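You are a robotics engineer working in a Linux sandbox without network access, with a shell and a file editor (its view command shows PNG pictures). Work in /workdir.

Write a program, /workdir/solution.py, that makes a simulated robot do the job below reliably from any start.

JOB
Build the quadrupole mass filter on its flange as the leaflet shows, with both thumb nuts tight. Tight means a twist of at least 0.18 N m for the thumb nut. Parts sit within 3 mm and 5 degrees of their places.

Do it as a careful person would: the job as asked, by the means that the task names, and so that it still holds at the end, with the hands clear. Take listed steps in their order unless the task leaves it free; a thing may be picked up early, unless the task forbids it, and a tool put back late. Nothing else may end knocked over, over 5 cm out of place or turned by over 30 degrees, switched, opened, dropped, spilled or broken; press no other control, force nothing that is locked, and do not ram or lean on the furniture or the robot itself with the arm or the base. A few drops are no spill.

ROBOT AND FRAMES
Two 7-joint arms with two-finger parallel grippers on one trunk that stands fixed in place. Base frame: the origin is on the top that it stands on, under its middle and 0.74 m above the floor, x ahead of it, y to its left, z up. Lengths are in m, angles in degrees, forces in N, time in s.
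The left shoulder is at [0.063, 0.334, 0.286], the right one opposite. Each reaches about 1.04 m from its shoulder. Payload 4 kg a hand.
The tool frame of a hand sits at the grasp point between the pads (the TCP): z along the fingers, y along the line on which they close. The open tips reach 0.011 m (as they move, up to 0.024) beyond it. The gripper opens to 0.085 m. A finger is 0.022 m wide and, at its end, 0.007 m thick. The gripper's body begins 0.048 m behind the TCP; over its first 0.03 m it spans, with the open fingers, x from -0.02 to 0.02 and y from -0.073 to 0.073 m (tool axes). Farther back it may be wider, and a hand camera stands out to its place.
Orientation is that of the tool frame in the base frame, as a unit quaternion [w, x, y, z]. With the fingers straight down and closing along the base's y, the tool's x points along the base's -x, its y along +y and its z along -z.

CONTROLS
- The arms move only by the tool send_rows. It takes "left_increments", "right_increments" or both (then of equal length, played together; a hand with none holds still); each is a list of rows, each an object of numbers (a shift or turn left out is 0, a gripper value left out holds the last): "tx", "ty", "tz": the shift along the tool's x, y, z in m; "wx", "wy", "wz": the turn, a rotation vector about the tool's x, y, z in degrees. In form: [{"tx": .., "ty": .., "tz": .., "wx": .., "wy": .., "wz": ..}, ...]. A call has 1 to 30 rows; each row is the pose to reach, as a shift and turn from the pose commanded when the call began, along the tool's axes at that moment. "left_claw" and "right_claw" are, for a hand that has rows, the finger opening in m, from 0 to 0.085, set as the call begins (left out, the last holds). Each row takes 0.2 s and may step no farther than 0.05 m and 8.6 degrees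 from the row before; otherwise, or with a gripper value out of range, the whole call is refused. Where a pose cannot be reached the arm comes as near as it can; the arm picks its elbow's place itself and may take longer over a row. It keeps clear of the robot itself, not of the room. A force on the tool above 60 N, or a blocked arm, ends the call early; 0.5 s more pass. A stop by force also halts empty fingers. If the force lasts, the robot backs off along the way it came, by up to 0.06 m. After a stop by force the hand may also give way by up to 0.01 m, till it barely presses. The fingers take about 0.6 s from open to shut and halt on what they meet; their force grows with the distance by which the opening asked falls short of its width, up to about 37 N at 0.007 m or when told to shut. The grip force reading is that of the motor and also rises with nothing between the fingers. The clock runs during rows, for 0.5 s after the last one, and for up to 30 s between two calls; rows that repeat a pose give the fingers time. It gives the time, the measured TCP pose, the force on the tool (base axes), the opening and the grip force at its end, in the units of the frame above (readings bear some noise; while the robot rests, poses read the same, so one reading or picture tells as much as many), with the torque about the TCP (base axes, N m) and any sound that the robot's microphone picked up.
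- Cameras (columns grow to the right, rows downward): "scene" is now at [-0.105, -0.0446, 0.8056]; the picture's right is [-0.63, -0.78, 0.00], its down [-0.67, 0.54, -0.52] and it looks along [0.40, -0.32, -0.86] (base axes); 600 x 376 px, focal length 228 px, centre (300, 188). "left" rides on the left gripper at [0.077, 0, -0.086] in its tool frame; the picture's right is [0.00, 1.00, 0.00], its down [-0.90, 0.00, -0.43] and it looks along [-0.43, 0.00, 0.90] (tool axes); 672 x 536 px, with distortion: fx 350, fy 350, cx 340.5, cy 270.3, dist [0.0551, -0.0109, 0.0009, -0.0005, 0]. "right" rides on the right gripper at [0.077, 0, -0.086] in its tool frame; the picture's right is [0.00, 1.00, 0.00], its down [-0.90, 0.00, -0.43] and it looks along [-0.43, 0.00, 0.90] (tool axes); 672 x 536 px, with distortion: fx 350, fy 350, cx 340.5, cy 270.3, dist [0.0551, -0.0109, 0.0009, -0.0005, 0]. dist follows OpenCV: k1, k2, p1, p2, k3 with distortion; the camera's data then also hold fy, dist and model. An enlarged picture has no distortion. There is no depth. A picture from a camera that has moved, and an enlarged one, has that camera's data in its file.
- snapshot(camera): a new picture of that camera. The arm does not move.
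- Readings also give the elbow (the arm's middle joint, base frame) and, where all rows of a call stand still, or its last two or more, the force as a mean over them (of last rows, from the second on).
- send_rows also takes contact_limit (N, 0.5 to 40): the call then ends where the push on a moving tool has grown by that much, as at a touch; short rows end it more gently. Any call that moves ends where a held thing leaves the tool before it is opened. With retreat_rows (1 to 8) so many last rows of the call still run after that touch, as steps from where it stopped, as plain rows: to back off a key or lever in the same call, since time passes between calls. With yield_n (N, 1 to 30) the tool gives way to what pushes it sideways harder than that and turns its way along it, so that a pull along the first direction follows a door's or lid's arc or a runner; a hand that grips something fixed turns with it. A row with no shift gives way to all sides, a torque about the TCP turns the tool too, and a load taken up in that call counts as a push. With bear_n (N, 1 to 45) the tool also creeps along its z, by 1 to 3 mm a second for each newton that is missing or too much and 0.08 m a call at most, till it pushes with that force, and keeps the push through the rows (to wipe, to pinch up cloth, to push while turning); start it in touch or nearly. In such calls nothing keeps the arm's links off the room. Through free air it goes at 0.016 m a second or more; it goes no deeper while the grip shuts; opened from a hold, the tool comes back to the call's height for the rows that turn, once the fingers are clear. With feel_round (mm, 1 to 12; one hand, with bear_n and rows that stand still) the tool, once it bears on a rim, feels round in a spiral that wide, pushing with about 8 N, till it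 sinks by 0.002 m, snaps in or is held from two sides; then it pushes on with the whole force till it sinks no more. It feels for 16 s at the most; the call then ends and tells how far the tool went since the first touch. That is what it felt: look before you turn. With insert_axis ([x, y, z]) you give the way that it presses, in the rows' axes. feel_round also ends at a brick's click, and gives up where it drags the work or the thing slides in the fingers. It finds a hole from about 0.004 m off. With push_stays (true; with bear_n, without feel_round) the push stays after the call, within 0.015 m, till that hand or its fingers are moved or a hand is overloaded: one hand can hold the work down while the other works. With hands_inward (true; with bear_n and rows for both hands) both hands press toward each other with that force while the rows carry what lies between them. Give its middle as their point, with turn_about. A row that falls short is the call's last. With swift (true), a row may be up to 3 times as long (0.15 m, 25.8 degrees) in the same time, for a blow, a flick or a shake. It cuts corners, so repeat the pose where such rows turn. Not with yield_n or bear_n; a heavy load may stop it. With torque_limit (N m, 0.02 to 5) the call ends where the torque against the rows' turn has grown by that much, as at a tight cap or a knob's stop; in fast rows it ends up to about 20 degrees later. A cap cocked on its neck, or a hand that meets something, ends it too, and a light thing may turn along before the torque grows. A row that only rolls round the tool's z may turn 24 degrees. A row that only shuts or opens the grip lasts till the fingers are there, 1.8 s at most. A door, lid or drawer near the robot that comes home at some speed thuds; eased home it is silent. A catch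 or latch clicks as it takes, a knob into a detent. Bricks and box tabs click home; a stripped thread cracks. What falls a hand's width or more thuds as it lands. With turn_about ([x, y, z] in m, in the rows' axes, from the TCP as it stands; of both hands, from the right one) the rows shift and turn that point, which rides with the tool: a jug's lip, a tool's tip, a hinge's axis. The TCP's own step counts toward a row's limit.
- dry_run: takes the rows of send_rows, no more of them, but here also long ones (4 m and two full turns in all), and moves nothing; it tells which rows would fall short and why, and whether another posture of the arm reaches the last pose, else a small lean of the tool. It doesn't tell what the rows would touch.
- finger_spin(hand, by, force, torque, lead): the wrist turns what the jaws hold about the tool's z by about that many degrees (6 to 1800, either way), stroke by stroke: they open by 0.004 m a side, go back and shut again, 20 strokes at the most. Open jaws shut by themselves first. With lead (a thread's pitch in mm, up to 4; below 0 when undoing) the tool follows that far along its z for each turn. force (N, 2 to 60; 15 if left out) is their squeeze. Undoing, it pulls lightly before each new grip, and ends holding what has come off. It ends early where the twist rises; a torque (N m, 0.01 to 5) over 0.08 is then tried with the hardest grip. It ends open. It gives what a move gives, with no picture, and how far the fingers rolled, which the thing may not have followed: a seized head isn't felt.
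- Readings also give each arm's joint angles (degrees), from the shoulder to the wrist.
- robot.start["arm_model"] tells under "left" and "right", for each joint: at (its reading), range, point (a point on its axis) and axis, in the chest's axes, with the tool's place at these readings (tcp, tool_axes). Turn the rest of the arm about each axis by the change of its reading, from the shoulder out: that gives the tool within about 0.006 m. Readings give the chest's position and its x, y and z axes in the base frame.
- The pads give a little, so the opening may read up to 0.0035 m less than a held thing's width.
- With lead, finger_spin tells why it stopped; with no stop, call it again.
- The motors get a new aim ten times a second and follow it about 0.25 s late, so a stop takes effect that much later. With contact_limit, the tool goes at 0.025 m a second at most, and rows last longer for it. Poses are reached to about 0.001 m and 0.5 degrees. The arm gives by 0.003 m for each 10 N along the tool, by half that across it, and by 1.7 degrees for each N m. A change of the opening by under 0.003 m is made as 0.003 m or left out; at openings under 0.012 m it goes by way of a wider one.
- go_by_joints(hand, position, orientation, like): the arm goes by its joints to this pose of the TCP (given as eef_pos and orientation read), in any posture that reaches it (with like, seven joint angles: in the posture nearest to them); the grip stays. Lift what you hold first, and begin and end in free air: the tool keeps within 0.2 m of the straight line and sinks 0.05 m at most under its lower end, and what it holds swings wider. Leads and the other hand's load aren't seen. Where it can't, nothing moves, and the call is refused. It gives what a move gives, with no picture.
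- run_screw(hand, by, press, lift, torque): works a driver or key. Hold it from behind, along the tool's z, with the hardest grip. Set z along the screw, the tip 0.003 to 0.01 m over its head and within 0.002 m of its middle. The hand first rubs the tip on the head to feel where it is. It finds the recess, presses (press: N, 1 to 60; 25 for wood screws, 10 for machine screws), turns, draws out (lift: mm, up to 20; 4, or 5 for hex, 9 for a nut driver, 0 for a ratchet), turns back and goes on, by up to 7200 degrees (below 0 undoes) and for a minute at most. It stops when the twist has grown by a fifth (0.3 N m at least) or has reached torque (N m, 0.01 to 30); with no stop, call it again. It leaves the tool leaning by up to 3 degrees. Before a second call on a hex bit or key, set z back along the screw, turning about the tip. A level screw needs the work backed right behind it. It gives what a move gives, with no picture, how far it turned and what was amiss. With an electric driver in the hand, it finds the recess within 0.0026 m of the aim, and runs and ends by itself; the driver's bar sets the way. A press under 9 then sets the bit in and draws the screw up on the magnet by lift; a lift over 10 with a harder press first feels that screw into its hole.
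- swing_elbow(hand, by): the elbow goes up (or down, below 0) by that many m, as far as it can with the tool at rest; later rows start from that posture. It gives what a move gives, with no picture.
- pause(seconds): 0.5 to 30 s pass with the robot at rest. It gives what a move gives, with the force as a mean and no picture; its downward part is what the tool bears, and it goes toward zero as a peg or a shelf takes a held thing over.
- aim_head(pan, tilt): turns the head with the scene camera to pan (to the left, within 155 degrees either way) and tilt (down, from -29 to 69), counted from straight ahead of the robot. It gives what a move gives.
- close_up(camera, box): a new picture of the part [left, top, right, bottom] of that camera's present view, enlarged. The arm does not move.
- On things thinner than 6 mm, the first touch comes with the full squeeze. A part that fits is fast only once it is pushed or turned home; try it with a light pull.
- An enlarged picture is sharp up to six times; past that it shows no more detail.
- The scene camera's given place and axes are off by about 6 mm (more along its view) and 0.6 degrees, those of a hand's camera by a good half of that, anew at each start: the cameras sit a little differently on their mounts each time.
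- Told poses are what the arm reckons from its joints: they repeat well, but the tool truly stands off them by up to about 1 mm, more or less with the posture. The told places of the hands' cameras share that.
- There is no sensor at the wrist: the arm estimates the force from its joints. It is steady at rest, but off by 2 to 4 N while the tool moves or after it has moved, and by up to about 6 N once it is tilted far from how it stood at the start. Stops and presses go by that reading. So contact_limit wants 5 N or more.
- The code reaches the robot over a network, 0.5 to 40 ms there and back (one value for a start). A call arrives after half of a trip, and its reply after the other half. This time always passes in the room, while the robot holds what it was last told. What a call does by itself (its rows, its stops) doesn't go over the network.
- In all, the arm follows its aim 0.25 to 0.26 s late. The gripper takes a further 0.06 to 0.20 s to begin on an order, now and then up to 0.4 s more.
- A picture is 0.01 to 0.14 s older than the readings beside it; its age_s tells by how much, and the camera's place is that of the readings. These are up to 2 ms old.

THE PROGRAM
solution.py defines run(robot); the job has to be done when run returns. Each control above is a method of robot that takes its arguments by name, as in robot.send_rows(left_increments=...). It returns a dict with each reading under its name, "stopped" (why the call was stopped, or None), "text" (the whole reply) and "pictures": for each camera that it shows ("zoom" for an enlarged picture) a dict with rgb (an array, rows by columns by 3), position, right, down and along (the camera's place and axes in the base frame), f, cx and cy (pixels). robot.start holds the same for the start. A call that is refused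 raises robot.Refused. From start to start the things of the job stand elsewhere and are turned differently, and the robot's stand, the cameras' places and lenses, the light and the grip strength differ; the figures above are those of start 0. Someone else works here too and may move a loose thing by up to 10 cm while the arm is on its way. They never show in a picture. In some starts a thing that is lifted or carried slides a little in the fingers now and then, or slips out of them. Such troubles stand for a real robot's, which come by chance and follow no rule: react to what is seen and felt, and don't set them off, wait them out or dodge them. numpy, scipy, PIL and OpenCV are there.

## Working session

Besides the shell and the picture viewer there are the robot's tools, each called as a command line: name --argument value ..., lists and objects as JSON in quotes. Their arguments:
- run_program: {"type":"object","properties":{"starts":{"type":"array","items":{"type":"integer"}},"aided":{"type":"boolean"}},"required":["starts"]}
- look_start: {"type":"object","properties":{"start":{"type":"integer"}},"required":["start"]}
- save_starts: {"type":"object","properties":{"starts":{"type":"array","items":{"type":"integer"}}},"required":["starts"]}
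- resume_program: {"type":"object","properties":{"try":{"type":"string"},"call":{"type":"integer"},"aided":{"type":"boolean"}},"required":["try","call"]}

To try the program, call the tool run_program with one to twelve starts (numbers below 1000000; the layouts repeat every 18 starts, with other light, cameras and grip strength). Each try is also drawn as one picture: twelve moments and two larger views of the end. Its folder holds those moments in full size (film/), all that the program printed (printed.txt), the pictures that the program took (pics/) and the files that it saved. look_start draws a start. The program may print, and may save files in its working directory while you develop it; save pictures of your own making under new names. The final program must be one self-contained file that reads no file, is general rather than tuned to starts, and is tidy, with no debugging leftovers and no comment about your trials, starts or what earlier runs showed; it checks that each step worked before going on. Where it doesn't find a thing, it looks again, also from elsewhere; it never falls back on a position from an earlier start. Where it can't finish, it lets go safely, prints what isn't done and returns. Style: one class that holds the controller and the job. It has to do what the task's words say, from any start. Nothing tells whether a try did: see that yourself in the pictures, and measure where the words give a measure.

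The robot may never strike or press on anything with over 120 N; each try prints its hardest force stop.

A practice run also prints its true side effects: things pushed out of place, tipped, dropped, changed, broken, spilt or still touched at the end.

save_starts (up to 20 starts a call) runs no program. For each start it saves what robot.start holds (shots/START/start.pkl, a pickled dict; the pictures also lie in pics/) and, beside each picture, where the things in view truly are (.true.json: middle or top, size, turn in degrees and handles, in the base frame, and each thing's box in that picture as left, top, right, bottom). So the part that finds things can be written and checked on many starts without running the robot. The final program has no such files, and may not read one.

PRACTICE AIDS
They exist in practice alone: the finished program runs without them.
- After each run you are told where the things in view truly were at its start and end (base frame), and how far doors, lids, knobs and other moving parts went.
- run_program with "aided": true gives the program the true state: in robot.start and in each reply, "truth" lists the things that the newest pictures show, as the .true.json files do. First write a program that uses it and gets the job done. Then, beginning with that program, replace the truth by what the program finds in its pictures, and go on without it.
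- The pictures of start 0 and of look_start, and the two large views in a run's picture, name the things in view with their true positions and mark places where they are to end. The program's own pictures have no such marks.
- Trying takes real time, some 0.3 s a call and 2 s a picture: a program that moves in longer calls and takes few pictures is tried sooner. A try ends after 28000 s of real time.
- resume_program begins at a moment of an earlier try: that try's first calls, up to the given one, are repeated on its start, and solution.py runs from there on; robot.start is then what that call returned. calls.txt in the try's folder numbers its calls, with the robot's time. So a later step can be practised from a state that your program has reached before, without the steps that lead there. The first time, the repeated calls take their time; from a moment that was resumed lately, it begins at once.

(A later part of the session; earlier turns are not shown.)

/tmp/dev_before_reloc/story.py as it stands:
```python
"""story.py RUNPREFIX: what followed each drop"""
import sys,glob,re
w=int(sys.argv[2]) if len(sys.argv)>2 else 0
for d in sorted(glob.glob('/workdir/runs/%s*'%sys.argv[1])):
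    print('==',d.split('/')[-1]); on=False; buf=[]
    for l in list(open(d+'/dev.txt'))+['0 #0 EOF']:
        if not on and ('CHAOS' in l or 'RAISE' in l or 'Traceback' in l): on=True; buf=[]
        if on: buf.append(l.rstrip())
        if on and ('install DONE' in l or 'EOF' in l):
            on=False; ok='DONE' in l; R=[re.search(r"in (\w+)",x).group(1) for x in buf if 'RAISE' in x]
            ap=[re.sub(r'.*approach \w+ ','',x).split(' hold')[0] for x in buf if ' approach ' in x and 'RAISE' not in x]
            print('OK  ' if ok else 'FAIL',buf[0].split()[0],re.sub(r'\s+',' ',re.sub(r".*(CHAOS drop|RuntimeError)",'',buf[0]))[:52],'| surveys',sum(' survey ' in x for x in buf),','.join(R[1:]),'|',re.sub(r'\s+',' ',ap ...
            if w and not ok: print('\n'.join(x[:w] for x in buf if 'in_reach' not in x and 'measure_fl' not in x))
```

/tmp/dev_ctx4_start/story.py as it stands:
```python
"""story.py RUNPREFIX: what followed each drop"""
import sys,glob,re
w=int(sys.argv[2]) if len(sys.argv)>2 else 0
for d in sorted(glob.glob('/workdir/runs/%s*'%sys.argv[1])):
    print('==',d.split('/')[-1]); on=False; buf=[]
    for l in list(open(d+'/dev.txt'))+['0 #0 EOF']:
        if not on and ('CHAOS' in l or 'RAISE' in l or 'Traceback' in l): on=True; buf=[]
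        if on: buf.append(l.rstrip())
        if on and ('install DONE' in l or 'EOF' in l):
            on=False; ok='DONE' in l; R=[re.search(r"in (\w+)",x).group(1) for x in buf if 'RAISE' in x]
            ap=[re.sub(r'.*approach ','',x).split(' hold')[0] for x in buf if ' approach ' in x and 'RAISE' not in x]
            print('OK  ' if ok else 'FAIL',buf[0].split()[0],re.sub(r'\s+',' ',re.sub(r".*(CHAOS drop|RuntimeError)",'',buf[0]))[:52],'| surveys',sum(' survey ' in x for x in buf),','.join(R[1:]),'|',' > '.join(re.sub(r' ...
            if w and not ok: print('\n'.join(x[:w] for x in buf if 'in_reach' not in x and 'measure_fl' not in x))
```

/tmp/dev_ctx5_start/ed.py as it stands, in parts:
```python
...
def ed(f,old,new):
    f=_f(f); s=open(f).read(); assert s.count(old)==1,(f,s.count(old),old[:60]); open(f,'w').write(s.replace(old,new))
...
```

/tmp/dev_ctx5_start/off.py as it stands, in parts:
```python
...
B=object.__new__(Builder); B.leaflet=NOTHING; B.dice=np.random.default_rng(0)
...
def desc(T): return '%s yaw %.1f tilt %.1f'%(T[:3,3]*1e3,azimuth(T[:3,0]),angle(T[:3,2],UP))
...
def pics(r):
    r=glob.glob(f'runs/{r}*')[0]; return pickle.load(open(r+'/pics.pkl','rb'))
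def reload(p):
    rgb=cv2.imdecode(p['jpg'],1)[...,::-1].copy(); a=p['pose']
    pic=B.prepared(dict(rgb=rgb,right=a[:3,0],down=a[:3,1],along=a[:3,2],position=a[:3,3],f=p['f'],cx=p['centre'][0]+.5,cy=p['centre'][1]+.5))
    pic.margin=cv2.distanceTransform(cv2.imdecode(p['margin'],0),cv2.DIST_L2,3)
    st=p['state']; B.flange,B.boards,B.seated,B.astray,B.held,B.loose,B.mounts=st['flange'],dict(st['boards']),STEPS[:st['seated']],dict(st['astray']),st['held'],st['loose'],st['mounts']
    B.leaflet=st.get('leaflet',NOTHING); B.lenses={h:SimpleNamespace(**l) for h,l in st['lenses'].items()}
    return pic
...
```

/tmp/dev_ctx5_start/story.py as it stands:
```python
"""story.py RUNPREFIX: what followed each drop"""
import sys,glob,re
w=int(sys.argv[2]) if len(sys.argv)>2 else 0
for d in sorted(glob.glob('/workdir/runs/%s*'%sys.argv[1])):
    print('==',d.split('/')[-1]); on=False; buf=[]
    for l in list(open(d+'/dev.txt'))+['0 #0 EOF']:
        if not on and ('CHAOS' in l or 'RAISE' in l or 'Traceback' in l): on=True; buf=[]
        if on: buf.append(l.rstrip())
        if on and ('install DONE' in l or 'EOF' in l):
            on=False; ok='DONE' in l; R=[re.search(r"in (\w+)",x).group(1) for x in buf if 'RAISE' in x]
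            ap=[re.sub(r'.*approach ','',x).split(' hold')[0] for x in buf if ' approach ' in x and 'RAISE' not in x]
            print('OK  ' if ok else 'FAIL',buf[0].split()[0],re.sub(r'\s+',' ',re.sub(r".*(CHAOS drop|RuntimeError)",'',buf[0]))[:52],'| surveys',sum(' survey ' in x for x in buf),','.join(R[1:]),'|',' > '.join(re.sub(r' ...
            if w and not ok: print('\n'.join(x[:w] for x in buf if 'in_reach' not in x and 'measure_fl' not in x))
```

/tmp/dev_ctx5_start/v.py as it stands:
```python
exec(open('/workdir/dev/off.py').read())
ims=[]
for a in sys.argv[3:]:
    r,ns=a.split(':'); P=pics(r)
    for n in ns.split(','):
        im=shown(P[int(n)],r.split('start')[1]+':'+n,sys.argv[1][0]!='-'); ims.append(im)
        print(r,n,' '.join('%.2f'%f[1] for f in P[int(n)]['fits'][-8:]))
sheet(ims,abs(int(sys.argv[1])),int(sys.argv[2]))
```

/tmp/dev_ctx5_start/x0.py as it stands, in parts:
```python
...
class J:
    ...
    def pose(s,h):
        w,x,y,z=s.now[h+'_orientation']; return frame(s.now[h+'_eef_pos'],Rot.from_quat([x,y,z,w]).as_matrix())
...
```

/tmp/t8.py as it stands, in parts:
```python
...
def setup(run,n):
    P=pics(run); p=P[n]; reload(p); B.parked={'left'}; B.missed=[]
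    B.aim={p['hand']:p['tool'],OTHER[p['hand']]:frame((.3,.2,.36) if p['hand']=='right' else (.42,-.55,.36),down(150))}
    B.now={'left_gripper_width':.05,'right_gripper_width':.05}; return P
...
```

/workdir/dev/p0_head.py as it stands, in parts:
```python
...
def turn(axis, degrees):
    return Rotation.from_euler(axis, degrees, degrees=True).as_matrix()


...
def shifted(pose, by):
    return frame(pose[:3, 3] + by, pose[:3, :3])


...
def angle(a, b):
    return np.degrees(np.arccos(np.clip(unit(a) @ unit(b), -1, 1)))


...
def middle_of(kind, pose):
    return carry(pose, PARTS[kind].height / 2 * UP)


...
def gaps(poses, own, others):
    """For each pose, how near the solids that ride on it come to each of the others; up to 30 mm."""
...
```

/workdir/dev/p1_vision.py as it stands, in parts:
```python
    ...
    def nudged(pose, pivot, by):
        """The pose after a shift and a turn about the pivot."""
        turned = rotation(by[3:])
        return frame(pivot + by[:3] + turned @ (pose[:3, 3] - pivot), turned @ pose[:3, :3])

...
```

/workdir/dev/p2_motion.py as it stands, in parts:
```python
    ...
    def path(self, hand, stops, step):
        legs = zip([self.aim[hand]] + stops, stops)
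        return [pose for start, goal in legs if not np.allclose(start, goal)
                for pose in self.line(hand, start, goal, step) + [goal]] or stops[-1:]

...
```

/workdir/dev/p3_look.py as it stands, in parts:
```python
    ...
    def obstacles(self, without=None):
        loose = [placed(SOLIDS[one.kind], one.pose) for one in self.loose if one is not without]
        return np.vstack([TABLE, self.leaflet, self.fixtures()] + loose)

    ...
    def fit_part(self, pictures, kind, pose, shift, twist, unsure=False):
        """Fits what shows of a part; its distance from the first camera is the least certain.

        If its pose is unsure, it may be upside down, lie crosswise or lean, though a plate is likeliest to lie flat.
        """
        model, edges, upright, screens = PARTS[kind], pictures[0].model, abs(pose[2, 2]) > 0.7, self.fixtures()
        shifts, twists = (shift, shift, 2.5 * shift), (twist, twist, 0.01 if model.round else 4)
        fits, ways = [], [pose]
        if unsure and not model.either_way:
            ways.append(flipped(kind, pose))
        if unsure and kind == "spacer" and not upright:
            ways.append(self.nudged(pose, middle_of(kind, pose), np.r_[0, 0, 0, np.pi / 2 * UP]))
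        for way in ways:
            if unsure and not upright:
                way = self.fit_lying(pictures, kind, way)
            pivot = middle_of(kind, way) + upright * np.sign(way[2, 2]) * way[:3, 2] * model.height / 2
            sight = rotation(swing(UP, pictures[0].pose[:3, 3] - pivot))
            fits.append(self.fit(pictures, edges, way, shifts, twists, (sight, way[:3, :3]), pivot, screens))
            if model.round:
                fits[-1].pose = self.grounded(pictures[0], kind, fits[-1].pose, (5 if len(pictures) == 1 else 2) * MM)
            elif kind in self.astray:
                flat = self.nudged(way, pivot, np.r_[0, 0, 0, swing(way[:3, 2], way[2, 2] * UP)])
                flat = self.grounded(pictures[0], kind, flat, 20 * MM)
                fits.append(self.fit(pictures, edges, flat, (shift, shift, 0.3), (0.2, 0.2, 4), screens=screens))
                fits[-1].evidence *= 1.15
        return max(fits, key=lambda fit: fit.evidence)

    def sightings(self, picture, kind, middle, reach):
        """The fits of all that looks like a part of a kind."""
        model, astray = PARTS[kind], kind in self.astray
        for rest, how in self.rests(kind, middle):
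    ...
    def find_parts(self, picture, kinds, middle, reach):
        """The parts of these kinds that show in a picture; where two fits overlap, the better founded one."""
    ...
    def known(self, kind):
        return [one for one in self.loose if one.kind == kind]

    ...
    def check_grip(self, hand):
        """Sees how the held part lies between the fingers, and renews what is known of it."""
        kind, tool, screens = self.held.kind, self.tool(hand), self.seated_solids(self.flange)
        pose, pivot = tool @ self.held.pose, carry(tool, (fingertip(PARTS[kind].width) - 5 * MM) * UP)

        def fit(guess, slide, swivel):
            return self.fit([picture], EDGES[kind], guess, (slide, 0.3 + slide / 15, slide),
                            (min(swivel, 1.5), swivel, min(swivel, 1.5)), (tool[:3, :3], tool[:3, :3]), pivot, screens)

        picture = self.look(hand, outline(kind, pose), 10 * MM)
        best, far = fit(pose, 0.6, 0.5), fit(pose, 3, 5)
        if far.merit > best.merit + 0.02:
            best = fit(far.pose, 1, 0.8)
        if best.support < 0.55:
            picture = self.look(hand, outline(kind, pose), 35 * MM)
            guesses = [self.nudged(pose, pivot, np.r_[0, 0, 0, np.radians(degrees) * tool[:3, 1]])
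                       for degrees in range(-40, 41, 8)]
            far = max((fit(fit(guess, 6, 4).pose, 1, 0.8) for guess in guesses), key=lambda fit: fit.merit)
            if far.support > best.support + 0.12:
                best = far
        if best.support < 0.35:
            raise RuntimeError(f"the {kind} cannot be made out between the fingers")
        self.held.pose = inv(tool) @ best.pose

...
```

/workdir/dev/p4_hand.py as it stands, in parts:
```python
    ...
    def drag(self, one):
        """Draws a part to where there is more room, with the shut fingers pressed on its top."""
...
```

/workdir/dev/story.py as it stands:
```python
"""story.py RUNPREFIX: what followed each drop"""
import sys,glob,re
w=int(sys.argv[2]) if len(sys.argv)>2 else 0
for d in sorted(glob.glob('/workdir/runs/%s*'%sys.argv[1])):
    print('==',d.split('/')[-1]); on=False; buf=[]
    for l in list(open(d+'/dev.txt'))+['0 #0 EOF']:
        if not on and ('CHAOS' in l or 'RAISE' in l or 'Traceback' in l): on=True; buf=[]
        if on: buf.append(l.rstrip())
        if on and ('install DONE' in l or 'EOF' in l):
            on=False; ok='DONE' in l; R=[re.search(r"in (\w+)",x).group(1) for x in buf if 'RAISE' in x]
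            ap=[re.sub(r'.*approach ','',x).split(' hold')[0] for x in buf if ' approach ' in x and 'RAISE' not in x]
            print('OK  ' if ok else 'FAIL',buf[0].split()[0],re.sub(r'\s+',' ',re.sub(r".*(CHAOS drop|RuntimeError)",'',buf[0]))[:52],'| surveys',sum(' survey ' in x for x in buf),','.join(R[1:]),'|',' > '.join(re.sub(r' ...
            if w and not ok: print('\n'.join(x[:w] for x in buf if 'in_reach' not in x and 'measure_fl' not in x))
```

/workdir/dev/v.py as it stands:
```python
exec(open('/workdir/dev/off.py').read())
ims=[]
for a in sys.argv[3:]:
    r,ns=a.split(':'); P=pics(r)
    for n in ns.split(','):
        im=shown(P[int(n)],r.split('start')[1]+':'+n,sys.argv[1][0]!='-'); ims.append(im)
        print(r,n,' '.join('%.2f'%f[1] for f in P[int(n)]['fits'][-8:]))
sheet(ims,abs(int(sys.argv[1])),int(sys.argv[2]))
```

View /workdir/view/a.png

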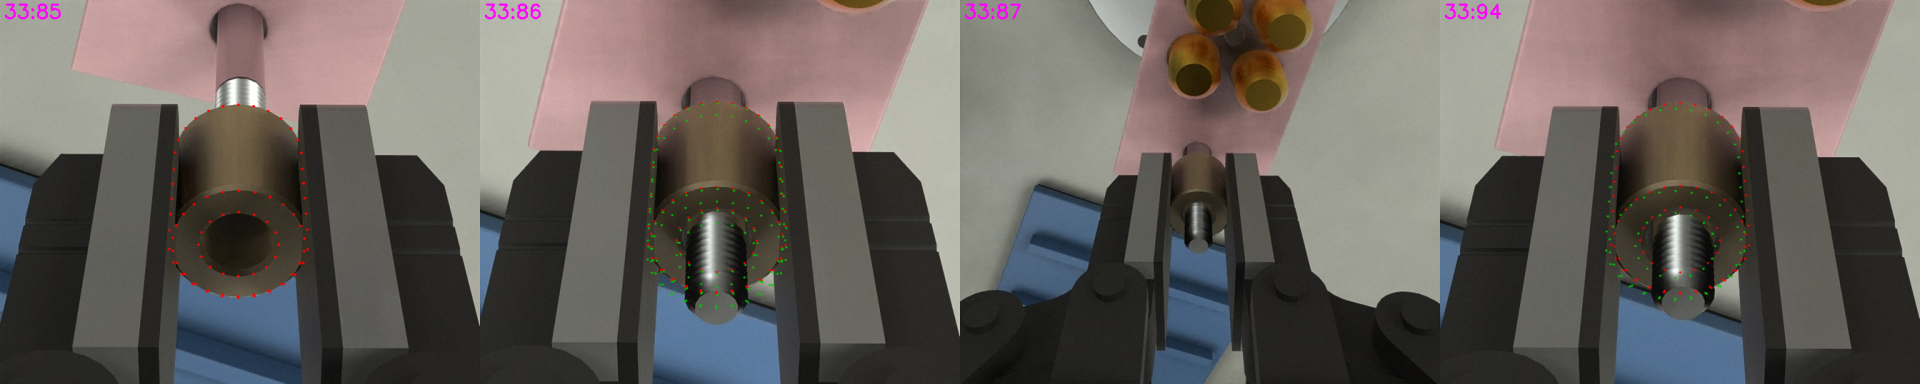

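```bash
cd /workdir; awk '$1+0>=450 && $1+0<=560' runs/028_start34/dev.txt | awk '!/in_reach/ || (++n%12==1)' | cut -c1-230 | head -60; python3 dev/story.py 028 | head -70
```

```text
 450.1 #329 approach right rod [ 457.8 -163.7    6.5] y-5.1 t90.3 lean 60 hold [ 2.  0. 68.] open 24 pic79 sup 0.47 0.47 0.47 ERR [-1.4 -0.2  0.3] tt90 (11.5s)
 454.4 #332 take w 11.5 (0.0s)
 456.6 #334 in_reach NO right [ 372.3 -246.8  321.9] y-35.5 t165.8 (0.0s)
 456.6 #346 in_reach NO right [ 331.2 -157.   321.9] y84.7 t165.8 (0.0s)
 456.6 #358 in_reach NO right [ 239.3 -253.4  279.7] y24.6 t148.0 (0.0s)
 456.6 #363 RAISE in carry_to_flange RuntimeError('the rod cannot be brought to the flange')
 459.7 #365 check_grip pic80 sup 0.54 0.63 0.64 in flange [78.9 24.6 72.9] y6.1 t90.6 ERR [-1.  -0.5  0.2] tt90 (0.3s)
 470.4 #369 play MISS right stopped in row 10 (right hand): the force on the t off [0.1 1.  1.9] F [-0.5, 1.2, 1.0] J [-75.8, 60.8, -37.4, 122.3, -11.2, 50.5, 141.4] (0.0s)
 470.4 #369 let_go at -0.1 F [-0.5, 1.2, 1.0]
 472.5 #371 set_down {'pink collar': array([ 158.1, -123. ,   48.4]), 'rod': array([ 289.1, -308.1,   50.1])} (0.5s)
 476.1 #375 survey pic81 at [ 289.1 -308.1   50.1] boards ['p', 'l']: rod [ 288 -307   49] t1 s0.78 TRUE [ 388 -182   81] t0 [ 388 -198   81] t0 [ 372 -182   81] t0 [ 288 -308   50] t180 (4.0s)
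 482.8 #378 survey pic82 at [ 650.8 -192.2   -0.5] boards ['p', 'l']: rod [ 288 -307   49] t1 s0.78 TRUE [ 388 -182   81] t0 [ 388 -198   81] t0 [ 372 -182   81] t0 [ 288 -308   50] t180 (2.8s)
 490.0 #384 approach right rod [ 280.8 -309.4   -0. ] y-0.0 t4.2 lean 0 hold [ 0.  0. 91.] open 24 pic84 sup 0.59 ERR [-3.7 -0.4 -0.1] tt180 (1.1s)
 494.1 #387 take w 11.9 (0.0s)
 499.3 #391 measure_flange True [ 379.2 -189.1    0.1] y-0.1 t0.0 pic85 sup 0.80 (0.2s)
 500.7 #394 check_grip pic86 sup 0.56 0.43 in flange [ -7.6  -8.3 129.7] y179.6 t0.2 ERR [-3.6  0.8 -0.2] tt176 (0.2s)
 503.8 #396 play MISS right stopped in row 5 (right hand): the force on the to off [ 0.1 -0.3  5.5] F [-0.8, 0.1, 2.8] J [-104.5, -55.8, -68.6, 109.4, -50.4, 95.6, 42.7] (0.0s)
 508.6 #398 play MISS right stopped in row 3 (right hand): the force on the to off [ 0.4 -0.2  5.6] F [0.1, -0.8, 0.7] J [-104.7, -55.4, -69.0, 109.4, -50.3, 95.5, 42.3] (0.0s)
 508.6 #399 check_grip pic87 sup 0.63 0.41 in flange [ -6.9  -7.1 118.6] y179.9 t0.7 ERR [-1.9  0.2 -0.3] tt178 (0.2s)
 511.6 #403 measure_flange True [ 379.7 -188.7    0.2] y-0.1 t0.0 pic88 sup 0.83 (0.2s)
 513.0 #406 check_grip pic89 sup 0.73 0.89 0.89 in flange [ -4.9  -6.9 129.5] y-179.9 t1.6 ERR [-0.6  0.3  0.6] tt178 (0.3s)
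 516.5 #409 check_grip pic90 sup 0.75 0.81 0.80 in flange [ -9.4  -8.  112.9] y179.9 t0.9 ERR [-1.   0.5  0.1] tt180 (0.3s)
 516.5 #409 enter spin 180 release 48.0 (1.5s)
 520.8 #410 let_go at 48.5 F [-0.7, -0.1, 2.9]
 525.5 #415 measure_flange True [ 379.9 -189.2    0.2] y-0.1 t0.0 pic91 sup 0.77 (0.2s)
 525.5 #416 inspect rod [-8.1 -8.  30.9] y0.0 t0.0 pic92 sup 0.09 0.18 0.19 0.16 0.24 0.08 ERR [-0.1  0.8  0.1] tt179 (1.2s)
 525.5 #416 install DONE rod (33.6s)
 529.3 #419 survey pic93 at [ 651.2 -191.3    0.2] boards ['p', 'l']: spac [ 690 -219   15] t0 s0.66; spac [ 655 -250   15] t0 s0.66 TRUE [ 655 -251   16] t0 [ 691 -221   16] t0 (1.6s)
 533.0 #422 approach right spacer [ 690.6 -219.8    8.1] y0.0 t0.2 lean 0 hold [0. 0. 4.] open 26 pic94 sup 0.85 ERR [-0.4  1.1 -0.4] tt0 (0.4s)
 537.1 #425 take w 14.0 (0.0s)
 542.7 #429 measure_flange True [ 379.4 -189.     0.2] y-0.1 t0.0 pic95 sup 0.85 (0.1s)
 543.8 #432 check_grip pic96 sup 0.91 0.90 in flange [-34.6   0.2 164.1] y-164.7 t0.3 ERR [-0.1  0.2 -0.2] tt0 (0.1s)
 547.4 #435 check_grip pic97 sup 0.83 0.85 0.85 in flange [-33.9   0.2 147.1] y-165.2 t0.4 ERR [-0.4  0.3 -0.2] tt0 (0.2s)
 547.4 #435 enter spin -165 release 120.0 (0.4s)
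 551.1 #438 check_grip pic98 sup 0.70 0.30 in flange [-33.9   0.1 129.2] y-164.9 t0.1 ERR [-0.4  0.2 -0.1] tt0 (0.1s)
 552.5 #439 let_go at 120.2 F [0.2, -1.2, 3.1]
 557.8 #444 measure_flange True [ 379.7 -189.     0.2] y-0.1 t0.0 pic99 sup 0.75 (0.1s)
 557.8 #445 inspect spacer [-34.2  -0.  119.1] y-0.0 t0.1 pic100 sup 0.71 ERR [-0.4  1.  -0.2] tt0 (0.3s)
 557.8 #445 install DONE spacer (3.3s)
== 028_start30
FAIL 96.6 ('the entrance lens slipped out of the fingers') | surveys 246 drag,approach,locate,locate,travel,locate,approach,locate,locate,locate,locate,approach,locate,locate,locate,install | NO WAY (1.8s)
== 028_start31
== 028_start32
== 028_start33
OK   438.2 ('the spacer cannot be made out between the fingers' | surveys 1  | right spacer [ 469.7 -310.5 0. ] y-0.0 t1.3 lean 0
== 028_start34
OK   267.6 ('the pink collar slipped out of the fingers') | surveys 1  | left pink collar [ 158. -122.6 16.1] y4.8 t0.1 lean 0
OK   422.7 ('the rod slipped out of the fingers') | surveys 3 carry_to_flange | right rod [ 457.8 -163.7 6.5] y-5.1 t90.3 lean 60 > right rod [ 280.8 -309.4 -0. ] y-0.0 t4.2 lean 0
== 028_start35
== 028_start36
== 028_start37
OK   389.0 ('the rod slipped out of the fingers') | surveys 1  | right rod [ 803.9 -133.6 6.9] y-0.0 t0.5 lean 12
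== 028_start38
OK   140.6 ('the white collar slipped out of the fingers') | surveys 1  | left white collar [ 181.4 -213.5 16.5] y175.7 t0.2 lean 0
== 028_start39
== 028_start40
== 028_start41
```

```bash
cd /workdir; grep -v 'measure_fl\|in_reach' runs/028_start30/dev.txt | awk '$1+0>=60 && $1+0<=260' | cut -c1-250 | head -40; grep -n examine runs/028_start30/dev.txt | cut -c1-200 | head
```

```text
  67.7 #45 calibrate left True mount [ 4.8 -2.6  4.3] [-0.4 -0.1 -0.3] flange [ 380.9 -190.    -0.1] y-0.0 t0.1 (2.7s)
  67.7 #45 prepare {'lens board': [[102, -184, -2], [59, -206, 0]], 'pole board': [[631, -192, 1], [52, -198, 0]]} (18.9s)
  71.6 #48 survey pic10 at [ 631.1 -192.4    1.2] boards ['p']:  TRUE [  44 -216   18] t0 (2.6s)
  77.3 #51 survey pic11 at [ 102.1 -184.1   -2.9] boards ['p', 'l']: entr [  45 -216   16] t1 s0.94 TRUE [  44 -216   18] t0 (3.6s)
  87.6 #60 approach left entrance lens [  45.1 -216.8   15.9] y-1.6 t0.7 lean 24 hold [33.   0.   0.7] open 52 pic12 sup 0.96 ERR [ 1.1 -0.8 -0.6] tt0 (1.9s)
  91.8 #63 take w 40.0 (0.0s)
  95.7 #66 let_go at 161.9 F [0.3, 1.8, 0.3]
  96.6 #67 RAISE in play RuntimeError('the entrance lens slipped out of the fingers')
 103.1 #72 survey pic13 at [ 228.7 -125.8  163. ] boards ['p', 'l']:  TRUE [ 120 -197   29] t133 (1.9s)
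 106.4 #75 survey pic14 at [ 106.3 -179.4   -0. ] boards ['p', 'l']:  TRUE [ 120 -197   29] t133 (2.1s)
 109.8 #78 survey pic15 at [ 220. -150.    0.] boards ['p', 'l']:  TRUE [ 120 -197   29] t133 (2.1s)
 113.6 #81 survey pic16 at [220.  20.   0.] boards ['p', 'l']:  TRUE [ 120 -197   29] t133 (2.1s)
 117.7 #84 survey pic17 at [ 380. -150.    0.] boards ['p', 'l']:  TRUE [ 120 -197   29] t133 (2.5s)
 122.3 #87 survey pic18 at [  60. -150.    0.] boards ['p', 'l']:  TRUE [ 120 -197   29] t133 (4.2s)
 128.2 #90 survey pic19 at [ 220. -320.    0.] boards ['p', 'l']:  TRUE [ 120 -197   29] t133 (3.0s)
 133.8 #93 survey pic20 at [380.  20.   0.] boards ['p', 'l']:  TRUE [ 120 -197   29] t133 (3.3s)
 140.3 #96 survey pic21 at [ 380. -320.    0.] boards ['p', 'l']:  TRUE [ 120 -197   29] t133 (3.0s)
 145.5 #99 survey pic22 at [  60. -320.    0.] boards ['p', 'l']: entr [ 121 -197   15] t41 s0.56 TRUE [ 120 -197   29] t133 (3.8s)
 150.6 #102 survey pic23 at [ 121.6 -197.3   15.3] boards ['p', 'l']: entr [ 120 -196   24] t40 s0.57 TRUE [ 120 -197   29] t133 (4.1s)
 157.7 #105 examine pic24 [ 120.9 -196.6   24.9] -> [ 120.6 -196.6   28.4] az101 t47.3 s0.81 ERR [ 0.6  0.4 -0.6] tt133 (0.4s)
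 157.7 #105 approach NO WAY (1.8s)
 157.7 #105 RAISE in drag RuntimeError('there is no way to take the entrance lens')
 164.1 #109 survey pic25 at [ 120.8 -197.7   27.3] boards ['p', 'l']: entr [ 121 -197   25] t41 s0.55 TRUE [ 120 -197   29] t133 (3.8s)
 171.2 #112 examine pic26 [ 121.2 -197.3   25.2] -> [ 120.8 -197.1   28.5] az101 t47.3 s0.81 ERR [ 0.8 -0.1 -0.5] tt133 (0.4s)
 174.6 #115 survey pic27 at [ 106.3 -179.6   -0.7] boards ['p', 'l']:  TRUE [ 120 -197   29] t133 (4.1s)
 179.8 #118 survey pic28 at [  60. -150.    0.] boards ['p', 'l']:  TRUE [ 120 -197   29] t133 (4.1s)
 185.4 #121 survey pic29 at [ 220. -150.    0.] boards ['p', 'l']:  TRUE [ 120 -197   29] t133 (3.8s)
 190.9 #124 survey pic30 at [  60. -320.    0.] boards ['p', 'l']: entr [ 121 -190    9] t0 s0.59 TRUE [ 120 -197   29] t133 (3.7s)
 198.5 #127 RAISE in approach RuntimeError('the entrance lens is not where it was seen')
 207.9 #140 survey pic32 at [ 121.5 -190.8    7.7] boards ['p', 'l']:  TRUE [ 120 -197   29] t133 (4.0s)
 213.4 #143 survey pic33 at [ 106.3 -179.9   -0.2] boards ['p', 'l']: entr [ 120 -197   17] t29 s0.57 TRUE [ 120 -197   29] t133 (3.8s)
 221.2 #146 examine pic34 [ 120.8 -197.6   17.9] ->  (0.2s)
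 225.5 #149 survey pic35 at [  60. -150.    0.] boards ['p', 'l']:  TRUE [ 120 -197   29] t133 (1.9s)
 229.0 #152 survey pic36 at [ 220. -150.    0.] boards ['p', 'l']:  TRUE [ 120 -197   29] t133 (1.8s)
 233.0 #155 survey pic37 at [  60. -320.    0.] boards ['p', 'l']:  TRUE [ 120 -197   29] t133 (1.7s)
 236.2 #158 survey pic38 at [ 220. -320.    0.] boards ['p', 'l']:  TRUE [ 120 -197   29] t133 (1.7s)
 240.0 #161 survey pic39 at [220.  20.   0.] boards ['p', 'l']:  TRUE [ 120 -197   29] t133 (1.8s)
 243.7 #164 survey pic40 at [ 380. -150.    0.] boards ['p', 'l']:  TRUE [ 120 -197   29] t133 (1.6s)
 246.6 #167 survey pic41 at [ 380. -320.    0.] boards ['p', 'l']:  TRUE [ 120 -197   29] t133 (1.3s)
 250.1 #170 survey pic42 at [380.  20.   0.] boards ['p', 'l']:  TRUE [ 120 -197   29] t133 (1.5s)
28: 157.7 #105 examine pic24 [ 120.9 -196.6   24.9] -> [ 120.6 -196.6   28.4] az101 t47.3 s0.81 ERR [ 0.6  0.4 -0.6] tt133 (0.4s)
32: 171.2 #112 examine pic26 [ 121.2 -197.3   25.2] -> [ 120.8 -197.1   28.5] az101 t47.3 s0.81 ERR [ 0.8 -0.1 -0.5] tt133 (0.4s)
48: 221.2 #146 examine pic34 [ 120.8 -197.6   17.9] ->  (0.2s)
72: 323.3 #215 examine pic54 [ 121.1 -197.2   27.5] ->  (1.3s)
97: 440.9 #287 examine pic76 [ 119.8 -196.8   19.7] ->  (0.4s)
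118: 524.5 #344 examine pic92 [ 120.4 -196.9   27.4] ->  (1.1s)
142: 631.2 #412 examine pic112 [ 120.3 -197.    18.9] ->  (0.2s)
166: 676.1 #457 examine pic120 [ 120.6 -196.2   18.1] ->  (0.2s)
192: 795.2 #533 examine pic142 [ 121.  -197.    26.1] -> [ 120.7 -197.    28.5] az101 t47.3 s0.81 ERR [ 0.7 -0.  -0.5] tt133 (0.4s)
216: 911.3 #607 examine pic165 [ 121.3 -196.8   16.4] ->  (0.3s)
```

```bash
cd /workdir; python3 dev/v.py -3 640 028_start30:11,14,24; cat dev/off.py; cat /tmp/t8.py
```

```text
028_start30 11 0.91 0.47 0.32 0.35 0.91 0.27 0.28 0.36
028_start30 14 0.89 0.45 0.33 0.34 0.92 0.29 0.18 0.32
028_start30 24 0.81 0.13
import pickle,time,sys,os
os.chdir('/workdir')
import glob
src=''.join(open(f).read() for f in sorted(glob.glob('dev/p[0-9]_*.py')))
exec(compile(src,'src','exec'))
B=object.__new__(Builder); B.leaflet=NOTHING; B.dice=np.random.default_rng(0)
np.set_printoptions(precision=2,suppress=True,linewidth=200)
def load(r): return pickle.load(open(f'runs/{r}/log.pkl','rb'))
def draw(pic,items,scale=1):
    im=np.ascontiguousarray(cv2.resize(pic.rgb,None,fx=scale,fy=scale,interpolation=cv2.INTER_CUBIC)[...,::-1])
    for e,T in items:
        P,_=B.visible_edges(e,T,pic.pose[:3,3])
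        for u in (B.project(pic,P)+0.5)*scale-0.5: cv2.circle(im,tuple((u*16).astype(int).tolist()),16,(0,0,255),-1,cv2.LINE_AA,4)
    return im
def sheet(ims,cols,w,name='view/a.png'):
    h=int(w*max(i.shape[0]/i.shape[1] for i in ims)); out=np.zeros((h*((len(ims)+cols-1)//cols),w*cols,3),np.uint8)
    for k,i in enumerate(ims):
        j=cv2.resize(i,(w,int(i.shape[0]*w/i.shape[1])),interpolation=cv2.INTER_AREA); out[k//cols*h:k//cols*h+j.shape[0],k%cols*w:k%cols*w+w]=j
    cv2.imwrite(name,out)
def desc(T): return '%s yaw %.1f tilt %.1f'%(T[:3,3]*1e3,azimuth(T[:3,0]),angle(T[:3,2],UP))
FL=np.vstack([EDGES['flange'],EDGES['studs']])
def calib(log,hand,x,verbose=True):
    sight=[]; ims=[]
    for e in log:
        if e[0]!='F' or e[1]!=hand: continue
        pic=B.prepared(e[3]); c=B.search([pic],EDGES['flange'],np.eye(4),.016,np.array([x,-.19]),.1,.001,range(-22,23,3),1)
        f=B.fit(pic,FL,c[0],(1.5,1.5,4),(.7,.7,1.5)); f=B.fit(pic,FL,f.pose,(1.5,1.5,4),(.7,.7,1.5)); sight.append((pic.pose,inv(pic.pose)@f.pose)); ims.append(draw(pic,[(FL,f.pose)]))
        if verbose: print('%.2f'%f.support,end=' ')
    m,F,err=B.solve_mount(sight,frame((x,-.19,0)))
    if verbose: print(hand,m[:3,3]*1e3,Rotation.from_matrix(m[:3,:3]).as_rotvec(degrees=True),desc(F),'err %.1f'%err)
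    return m,F,ims
def profile(items,fn,vals,reach=0.00015):
    """support of an edge group fn(v) for each value v over (pic,pose) items"""
    out=[]
    for v in vals:
        e=fn(*v) if isinstance(v,tuple) else fn(v); sc=[]
        for pic,T in items:
            s=B.edge_offsets(pic,np.vstack([e,e]),T,reach)
            if s is not None: sc.append(np.mean(s.merit*np.exp(-.5*(s.offset/max(0.0001,.5*s.pixel))**2)))
        out.append(np.mean(sc) if sc else 0)
    return np.array(out)
def peaks(name,items,fn,*ranges,n=3):
    vals=list(product(*ranges)); sc=profile(items,fn,vals).reshape([len(r) for r in ranges])
    from scipy.ndimage import maximum_filter
    idx=np.argwhere(sc==maximum_filter(sc,3)); idx=sorted(map(tuple,idx),key=lambda i:-sc[i])[:n]
    print(name,[([round(float(r[j]),2) for r,j in zip(ranges,i)],round(float(sc[i]),2)) for i in idx])
A=np.arange
NAME={'entrance lens':'entrance lens','white pole collar':'white collar','pink pole collar':'pink collar','exit lens':'exit lens','pole rod':'rod','long sleeve':'sleeve','short spacer':'spacer','thumb nut':'nut'}
HT={'entrance lens':3,'white collar':16,'pink collar':12,'exit lens':3,'rod':100,'sleeve':64,'spacer':15,'nut':15}
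def truths(s):
    import json; d={}
    for f in glob.glob(f'shots/{s%18}/pics/*.true.json'):
        for t in json.load(open(f))['things']:
            if t['name'] in NAME: d[NAME[t['name']],tuple(t['centre'])]=t
    return d
def pics(r):
    r=glob.glob(f'runs/{r}*')[0]; return pickle.load(open(r+'/pics.pkl','rb'))
def reload(p):
    rgb=cv2.imdecode(p['jpg'],1)[...,::-1].copy(); a=p['pose']
    pic=B.prepared(dict(rgb=rgb,right=a[:3,0],down=a[:3,1],along=a[:3,2],position=a[:3,3],f=p['f'],cx=p['centre'][0]+.5,cy=p['centre'][1]+.5))
    pic.margin=cv2.distanceTransform(cv2.imdecode(p['margin'],0),cv2.DIST_L2,3)
    st=p['state']; B.flange,B.boards,B.seated,B.astray,B.held,B.loose,B.mounts=st['flange'],dict(st['boards']),STEPS[:st['seated']],dict(st['astray']),st['held'],st['loose'],st['mounts']
    B.leaflet=st.get('leaflet',NOTHING); B.lenses={h:SimpleNamespace(**l) for h,l in st['lenses'].items()}
    return pic
def shown(p,n,dots=True):
    im=cv2.imdecode(p['jpg'],1); f=p['fits']
    if dots:
        for k,(uv,s,_) in enumerate(f):
            if len(f)>4 and s<0.42: continue
            for u in uv.astype(float): cv2.circle(im,tuple((u*16).astype(int).tolist()),14,(0,0,255) if s>.5 else (0,200,0),-1,cv2.LINE_AA,4)
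    cv2.putText(im,str(n),(5,25),0,.9,(255,0,255),2); return im
exec(open('/workdir/dev/off.py').read())
def setup(run,n):
    P=pics(run); p=P[n]; reload(p); B.parked={'left'}; B.missed=[]
    B.aim={p['hand']:p['tool'],OTHER[p['hand']]:frame((.3,.2,.36) if p['hand']=='right' else (.42,-.55,.36),down(150))}
    B.now={'left_gripper_width':.05,'right_gripper_width':.05}; return P
class Stop(Exception): pass
def trav(hand,goal,then=(),opening=None):
    print('  travel',hand,desc(goal),'->',desc(then[-1])); raise Stop
B.travel=trav
for run,n in (('026_start1',-2),('026_start5',-1),('026_start8',-1),('026_start8',145)):
    P=setup(run,n); st=STEPS[len(B.seated)]; parts=B.known(st.kind); print(run,[desc(o.pose) for o in parts])
    if not parts: continue
    t=time.time()
    for k,g in zip(range(3),B.grasps(parts,st,5)): print('  grasp',g.hand,g.direct,desc(g.part.pose@g.grip),carry(g.hold,fingertip(.04)*UP)*1e3)
    try: B.drag(parts[0])
    except Stop: pass
    except RuntimeError as e: print(e)
    print(time.time()-t)
for run,n in (('026_start1',-2),('026_start5',-1)):
    P=setup(run,n); st=STEPS[len(B.seated)]; one=B.known(st.kind)[0]; others=B.obstacles(one)
    print([ (o.kind,o.pose[:3,3]*1e3) for o in B.loose], B.leaflet[:,:3])
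    g=gaps([shifted(one.pose,2*MM*UP)],np.array(SOLIDS[one.kind]),others)[0]; print(g*1e3)
    for b in range(0,360,40):
        way=.05*turn('z',b)[:,0]; slid=[shifted(one.pose, share * way + 2 * MM * UP) for share in np.linspace(0.1, 1, 7)]
        print(b,gaps(slid, np.array(SOLIDS[one.kind]), others[1:]).min()*1e3,end='; ')
    touch=middle_of(one.kind,one.pose)+1.5*MM*UP
    for lean in (0,12,25,40):
        print('\n',lean,[ '%.0f/%d'%(lambda g:(g.min()*1e3,g.argmin()))(gaps([frame(touch, down(yaw, lean)) @ frame(-fingertip(0) * UP)],hand_solids(0,0),others)[0]) for yaw in range(0,360,45)])
```

View /workdir/view/a.png

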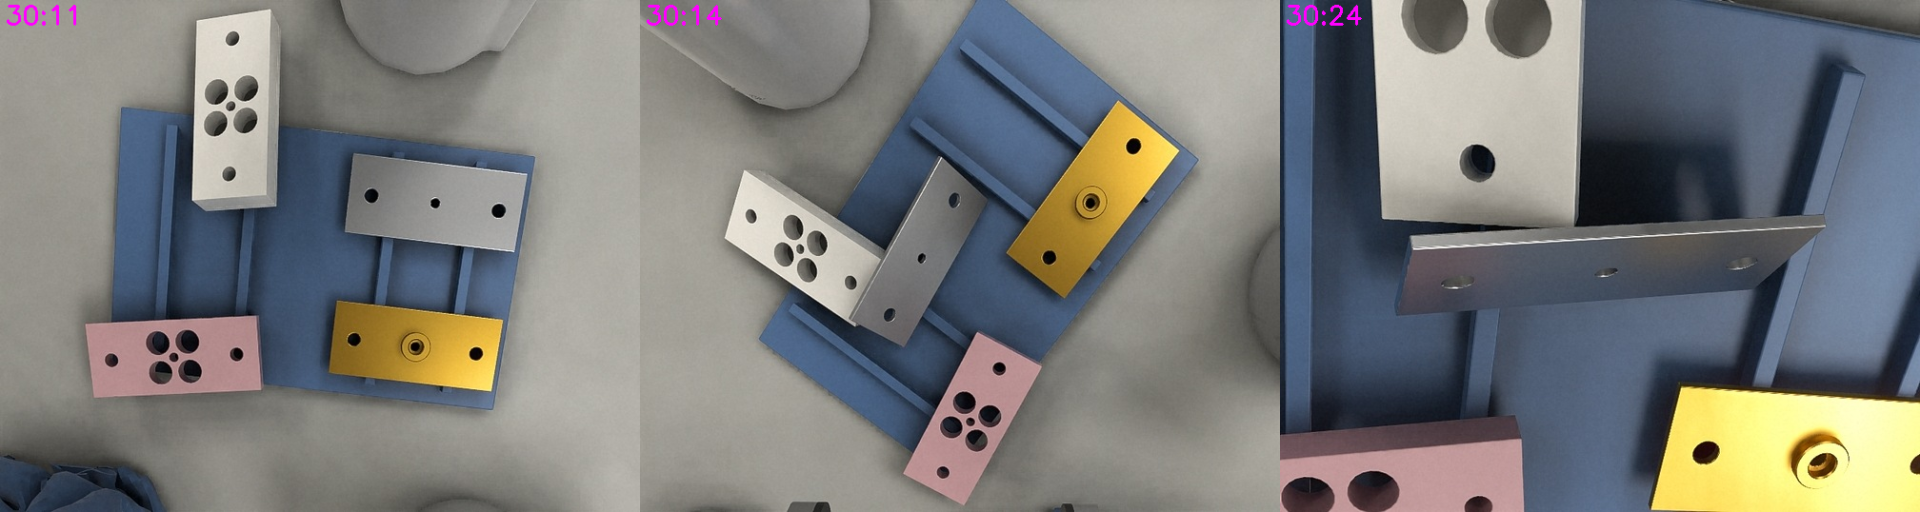

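```bash
cd /workdir; cp -r dev /tmp/dev_ctx6_start; cat dev/ed.py; cat > /tmp/e1.py <<'EOF'
import sys; sys.path.insert(0,'/workdir/dev')
from ed import *
ed('p3','''            best = fit(far.pose, 1, 0.8)
''','''            best = max(far, fit(far.pose, 1, 0.8), key=lambda fit: fit.merit)
''')
ed('p3','''                fits[-1].evidence *= 1.15
''','''                fits[-1].evidence *= 1.15
                for tip in (-40, 40) * (unsure and max(fit.support for fit in fits) < 0.7):
                    leaning = self.nudged(flat, pivot, np.r_[12 * MM * sight[:, 2], np.radians(tip) * flat[:3, 0]])
                    fits.append(self.fit(pictures, edges, leaning, (3.5, 3.5, 6), (10, 6, 4), (sight, leaning[:3, :3]),
                                         screens=screens))
''')
EOF
python3 /tmp/e1.py; cat > /tmp/t9.py <<'EOF'
exec(open('/workdir/dev/off.py').read())
P=pics('028_start30')
for n in (13,14,15,16,17,18,19,22,23,25,27,28,29,30,32,33):
    pic=reload(P[n]); t=time.time()
    B.astray.setdefault('entrance lens',np.zeros(3))
    c=pic.pose[:3,3]-pic.pose[:3,2]*(pic.pose[2,3]-.03)/pic.pose[2,2]
    f=B.find_parts(pic,['entrance lens'],c,0.18)
    print(n,c*1e3,[(middle_of(o.kind,o.pose)*1e3,round(angle(o.pose[:3,2],UP)),round(o.support,2)) for o in f],'%.1fs'%(time.time()-t))
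EOF
python3 /tmp/t9.py
```

```text
"""ed(file, old, new): exact single replacement; sub(file, name, text): replaces a whole method."""
import re,glob
def _f(f): return glob.glob('/workdir/dev/%s*.py'%f)[0]
def ed(f,old,new):
    f=_f(f); s=open(f).read(); assert s.count(old)==1,(f,s.count(old),old[:60]); open(f,'w').write(s.replace(old,new))
def sub(f,name,text):
    f=_f(f); s=open(f).read()
    m=re.search(r'(    @staticmethod\n)?    def %s\(.*?(?=\n    @staticmethod|\n    def |\n\n\ndef |\Z)'%name,s,re.S); assert m,name
    body=text.strip('\n')+'\n' if text.strip() else ''
    tail=s[m.end():]
    if tail.startswith('\n\n\ndef'): body=body.rstrip('\n')
    if not body: tail=tail[1:]
    open(f,'w').write(s[:m.start()]+body+tail)Traceback (most recent call last):
  File "/tmp/t9.py", line 7, in <module>
    f=B.find_parts(pic,['entrance lens'],c,0.18)
  File "src", line 958, in find_parts
  File "src", line 952, in sightings
  File "src", line 936, in fit_part
TypeError: can't multiply sequence by non-int of type 'numpy.bool'
```

```bash
cd /workdir; cat > /tmp/e1.py <<'EOF'
import sys; sys.path.insert(0,'/workdir/dev')
from ed import *
ed('p3','''for tip in (-40, 40) * (unsure and max(fit.support for fit in fits) < 0.7):''','''for tip in (-40, 40) if unsure and max(fit.support for fit in fits) < 0.7 else ():''')
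EOF
python3 /tmp/e1.py; python3 /tmp/t9.py
```

```text
13 [283.43 -54.12  30.  ] [] 1.2s
14 [ 177.7  -125.03   30.  ] [(array([ 120.43, -196.61,   28.08]), 47, np.float64(0.81))] 1.9s
15 [278.2  -81.28  30.  ] [(array([ 118.77, -198.36,   22.48]), 45, np.float64(0.7))] 2.1s
16 [266.54  97.64  30.  ] [] 2.1s
17 [416.8  -68.02  30.  ] [] 2.1s
18 [ 136.27 -101.81   30.  ] [(array([ 120.77, -196.85,   28.35]), 47, np.float64(0.78))] 2.2s
19 [ 283.61 -255.22   30.  ] [(array([ 154.04, -251.87,   25.86]), 14, np.float64(0.86))] 2.1s
22 [ 132.96 -270.1    30.  ] [(array([ 120.96, -196.89,   27.41]), 48, np.float64(0.8))] 2.2s
23 [ 192.42 -141.41   30.  ] [(array([ 155.53, -255.33,   12.87]), 8, np.float64(0.78))] 2.1s
25 [  37.71 -166.3    30.  ] [(array([ 155.43, -255.24,   14.38]), 9, np.float64(0.78))] 2.0s
27 [  23.06 -145.02   30.  ] [(array([ 120.94, -197.27,   28.28]), 47, np.float64(0.8))] 2.0s
28 [ -19.69 -107.71   30.  ] [(array([ 120.83, -197.14,   28.42]), 47, np.float64(0.8))] 2.2s
29 [ 131.77 -135.54   30.  ] [(array([ 118.24, -198.17,   20.03]), 48, np.float64(0.81))] 2.0s
30 [ -16.64 -278.32   30.  ] [(array([ 121.23, -196.98,   27.13]), 48, np.float64(0.85))] 2.0s
32 [ 217.06 -213.39   30.  ] [(array([ 120.69, -197.78,   27.59]), 48, np.float64(0.85))] 2.3s
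33 [ 196.8  -200.36   30.  ] [(array([ 120.71, -197.39,   28.45]), 47, np.float64(0.82))] 2.1s
```

```bash
cd /workdir; sed -i "s/\['entrance lens'\],c/['entrance lens','white collar','pink collar','exit lens'],c/; s/\[(middle_of/[(o.kind[:4],middle_of/; s/round(o.support,2)) for o in f\]/float(round(o.support,2))) for o in f if o.kind[0] in 'ew' and o.kind[1]!='x']/" /tmp/t9.py; python3 /tmp/t9.py
cat > /tmp/t10.py <<'EOF'
exec(open('/workdir/dev/off.py').read())
exec(open('/tmp/t8.py').read().split("for run,n in")[0].split('\n',1)[1])
P=setup('028_start30',24); st=STEPS[0]
pose=max(P[24]['fits'],key=lambda f:f[1])[2]
one=B.known(st.kind)[0]; one.pose=pose; print(desc(pose),[(o.kind,desc(o.pose)) for o in B.loose])
others=B.obstacles(one)
print(gaps([shifted(one.pose,2*MM*UP)],np.array(SOLIDS[one.kind]),others)[0]*1e3)
for b in range(0,360,20):
    way=.05*turn('z',b)[:,0]; slid=[shifted(one.pose, share * way + 2 * MM * UP) for share in np.linspace(0.1, 1, 7)]
    print(b,'%.1f'%(gaps(slid, np.array(SOLIDS[one.kind]), others[1:]).min()*1e3),end='; ')
try: B.drag(one)
except Stop: pass
except RuntimeError as e: print(e)
EOF
python3 /tmp/t10.py
```

```text
13 [283.43 -54.12  30.  ] [] 3.4s
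14 [ 177.7  -125.03   30.  ] [('whit', array([ 151.99, -250.61,   20.19]), 17, 0.88), ('entr', array([ 120.43, -196.62,   28.09]), 47, 0.81)] 3.7s
15 [278.2  -81.28  30.  ] [('entr', array([ 118.77, -198.34,   22.5 ]), 45, 0.7)] 3.5s
16 [266.54  97.64  30.  ] [] 2.6s
17 [416.8  -68.02  30.  ] [] 2.7s
18 [ 136.27 -101.81   30.  ] [('whit', array([ 152.48, -251.09,   19.9 ]), 17, 0.87), ('entr', array([ 120.77, -196.85,   28.37]), 47, 0.78)] 3.6s
19 [ 283.61 -255.22   30.  ] [('whit', array([ 153.53, -250.75,   20.13]), 11, 0.83)] 3.0s
22 [ 132.96 -270.1    30.  ] [('whit', array([ 152.7 , -251.08,   19.89]), 17, 0.95), ('entr', array([ 121.01, -196.81,   26.96]), 48, 0.79)] 3.1s
23 [ 192.42 -141.41   30.  ] [('whit', array([ 152.18, -250.7 ,   20.28]), 17, 0.89), ('entr', array([ 120.7 , -196.7 ,   28.01]), 47, 0.83)] 3.6s
25 [  37.71 -166.3    30.  ] [('whit', array([ 152.36, -251.29,   20.42]), 18, 0.91), ('entr', array([ 120.81, -197.3 ,   28.06]), 46, 0.84)] 3.4s
27 [  23.06 -145.02   30.  ] [('whit', array([ 152.53, -251.31,   20.25]), 17, 0.89), ('entr', array([ 120.94, -197.27,   28.28]), 47, 0.81)] 3.4s
28 [ -19.69 -107.71   30.  ] [('entr', array([ 120.83, -197.15,   28.44]), 47, 0.8)] 3.4s
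29 [ 131.77 -135.54   30.  ] [('whit', array([ 152.07, -250.66,   20.95]), 18, 0.9), ('entr', array([ 118.25, -198.17,   20.04]), 48, 0.81)] 3.4s
30 [ -16.64 -278.32   30.  ] [('whit', array([ 152.93, -251.29,   20.45]), 17, 0.93), ('entr', array([ 121.23, -196.99,   27.14]), 48, 0.85)] 3.2s
32 [ 217.06 -213.39   30.  ] [('whit', array([ 152.16, -251.76,   20.  ]), 17, 0.85), ('entr', array([ 120.67, -197.78,   27.63]), 47, 0.86)] 3.8s
33 [ 196.8  -200.36   30.  ] [('whit', array([ 152.33, -251.44,   20.4 ]), 17, 0.88), ('entr', array([ 120.72, -197.4 ,   28.45]), 47, 0.82)] 3.6s
[ 120.83 -197.68   27.35] yaw 4.9 tilt 47.3 [('nut', '[ 601.26 -234.92    7.49] yaw -0.0 tilt 0.4'), ('nut', '[ 682.56 -243.86    7.49] yaw -0.0 tilt 0.2'), ('sleeve', '[ 581.64 -180.31    7.49] yaw -0.0 tilt 0.3'), ('spacer', '[ 684.28 -192.62    7.49] yaw 0.0 tilt 0.4'), ('sleeve', '[ 713.49 -194.96    7.49] yaw 0.0 tilt 0.7'), ('spacer', '[ 641.72 -157.82    7.49] yaw -0.0 tilt 0.3'), ('rod', '[ 719.91 -138.58    7.49] yaw -0.0 tilt 0.4'), ('rod', '[ 631.96 -128.75    7.49] yaw -0.0 tilt 0.4'), ('rod', '[ 587.06 -123.85    7.49] yaw 0.0 tilt 0.5'), ('rod', '[ 676.35 -133.66    7.49] yaw -0.0 tilt 0.6'), ('pink collar', '[ 178.43 -123.3    14.38] yaw 7.4 tilt 1.5'), ('white collar', '[ 150.22 -249.33   12.61] yaw 93.6 tilt 17.5'), ('exit lens', '[  47.31 -140.05   15.85] yaw -1.7 tilt 1.6'), ('entrance lens', '[ 120.83 -197.68   27.35] yaw 4.9 tilt 47.3')]
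[ 9.27 30.   30.   30.   30.   30.   30.   30.   30.   30.   30.   30.   30.    1.95 18.41  1.89  4.31 30.   30.   30.   30.   30.   30.   30.   30.   30.   30.   30.   30.    1.75 22.6  30.  ]
0 -5.5; 20 -3.8; 40 -2.7; 60 -9.8; 80 -10.1; 100 -10.2; 120 -9.9; 140 -9.5; 160 -5.9; 180 -5.8; 200 -5.9; 220 -10.6; 240 -17.6; 260 -22.2; 280 -23.6; 300 -24.7; 320 -26.9; 340 -17.4; there is no way to take the entrance lens
```

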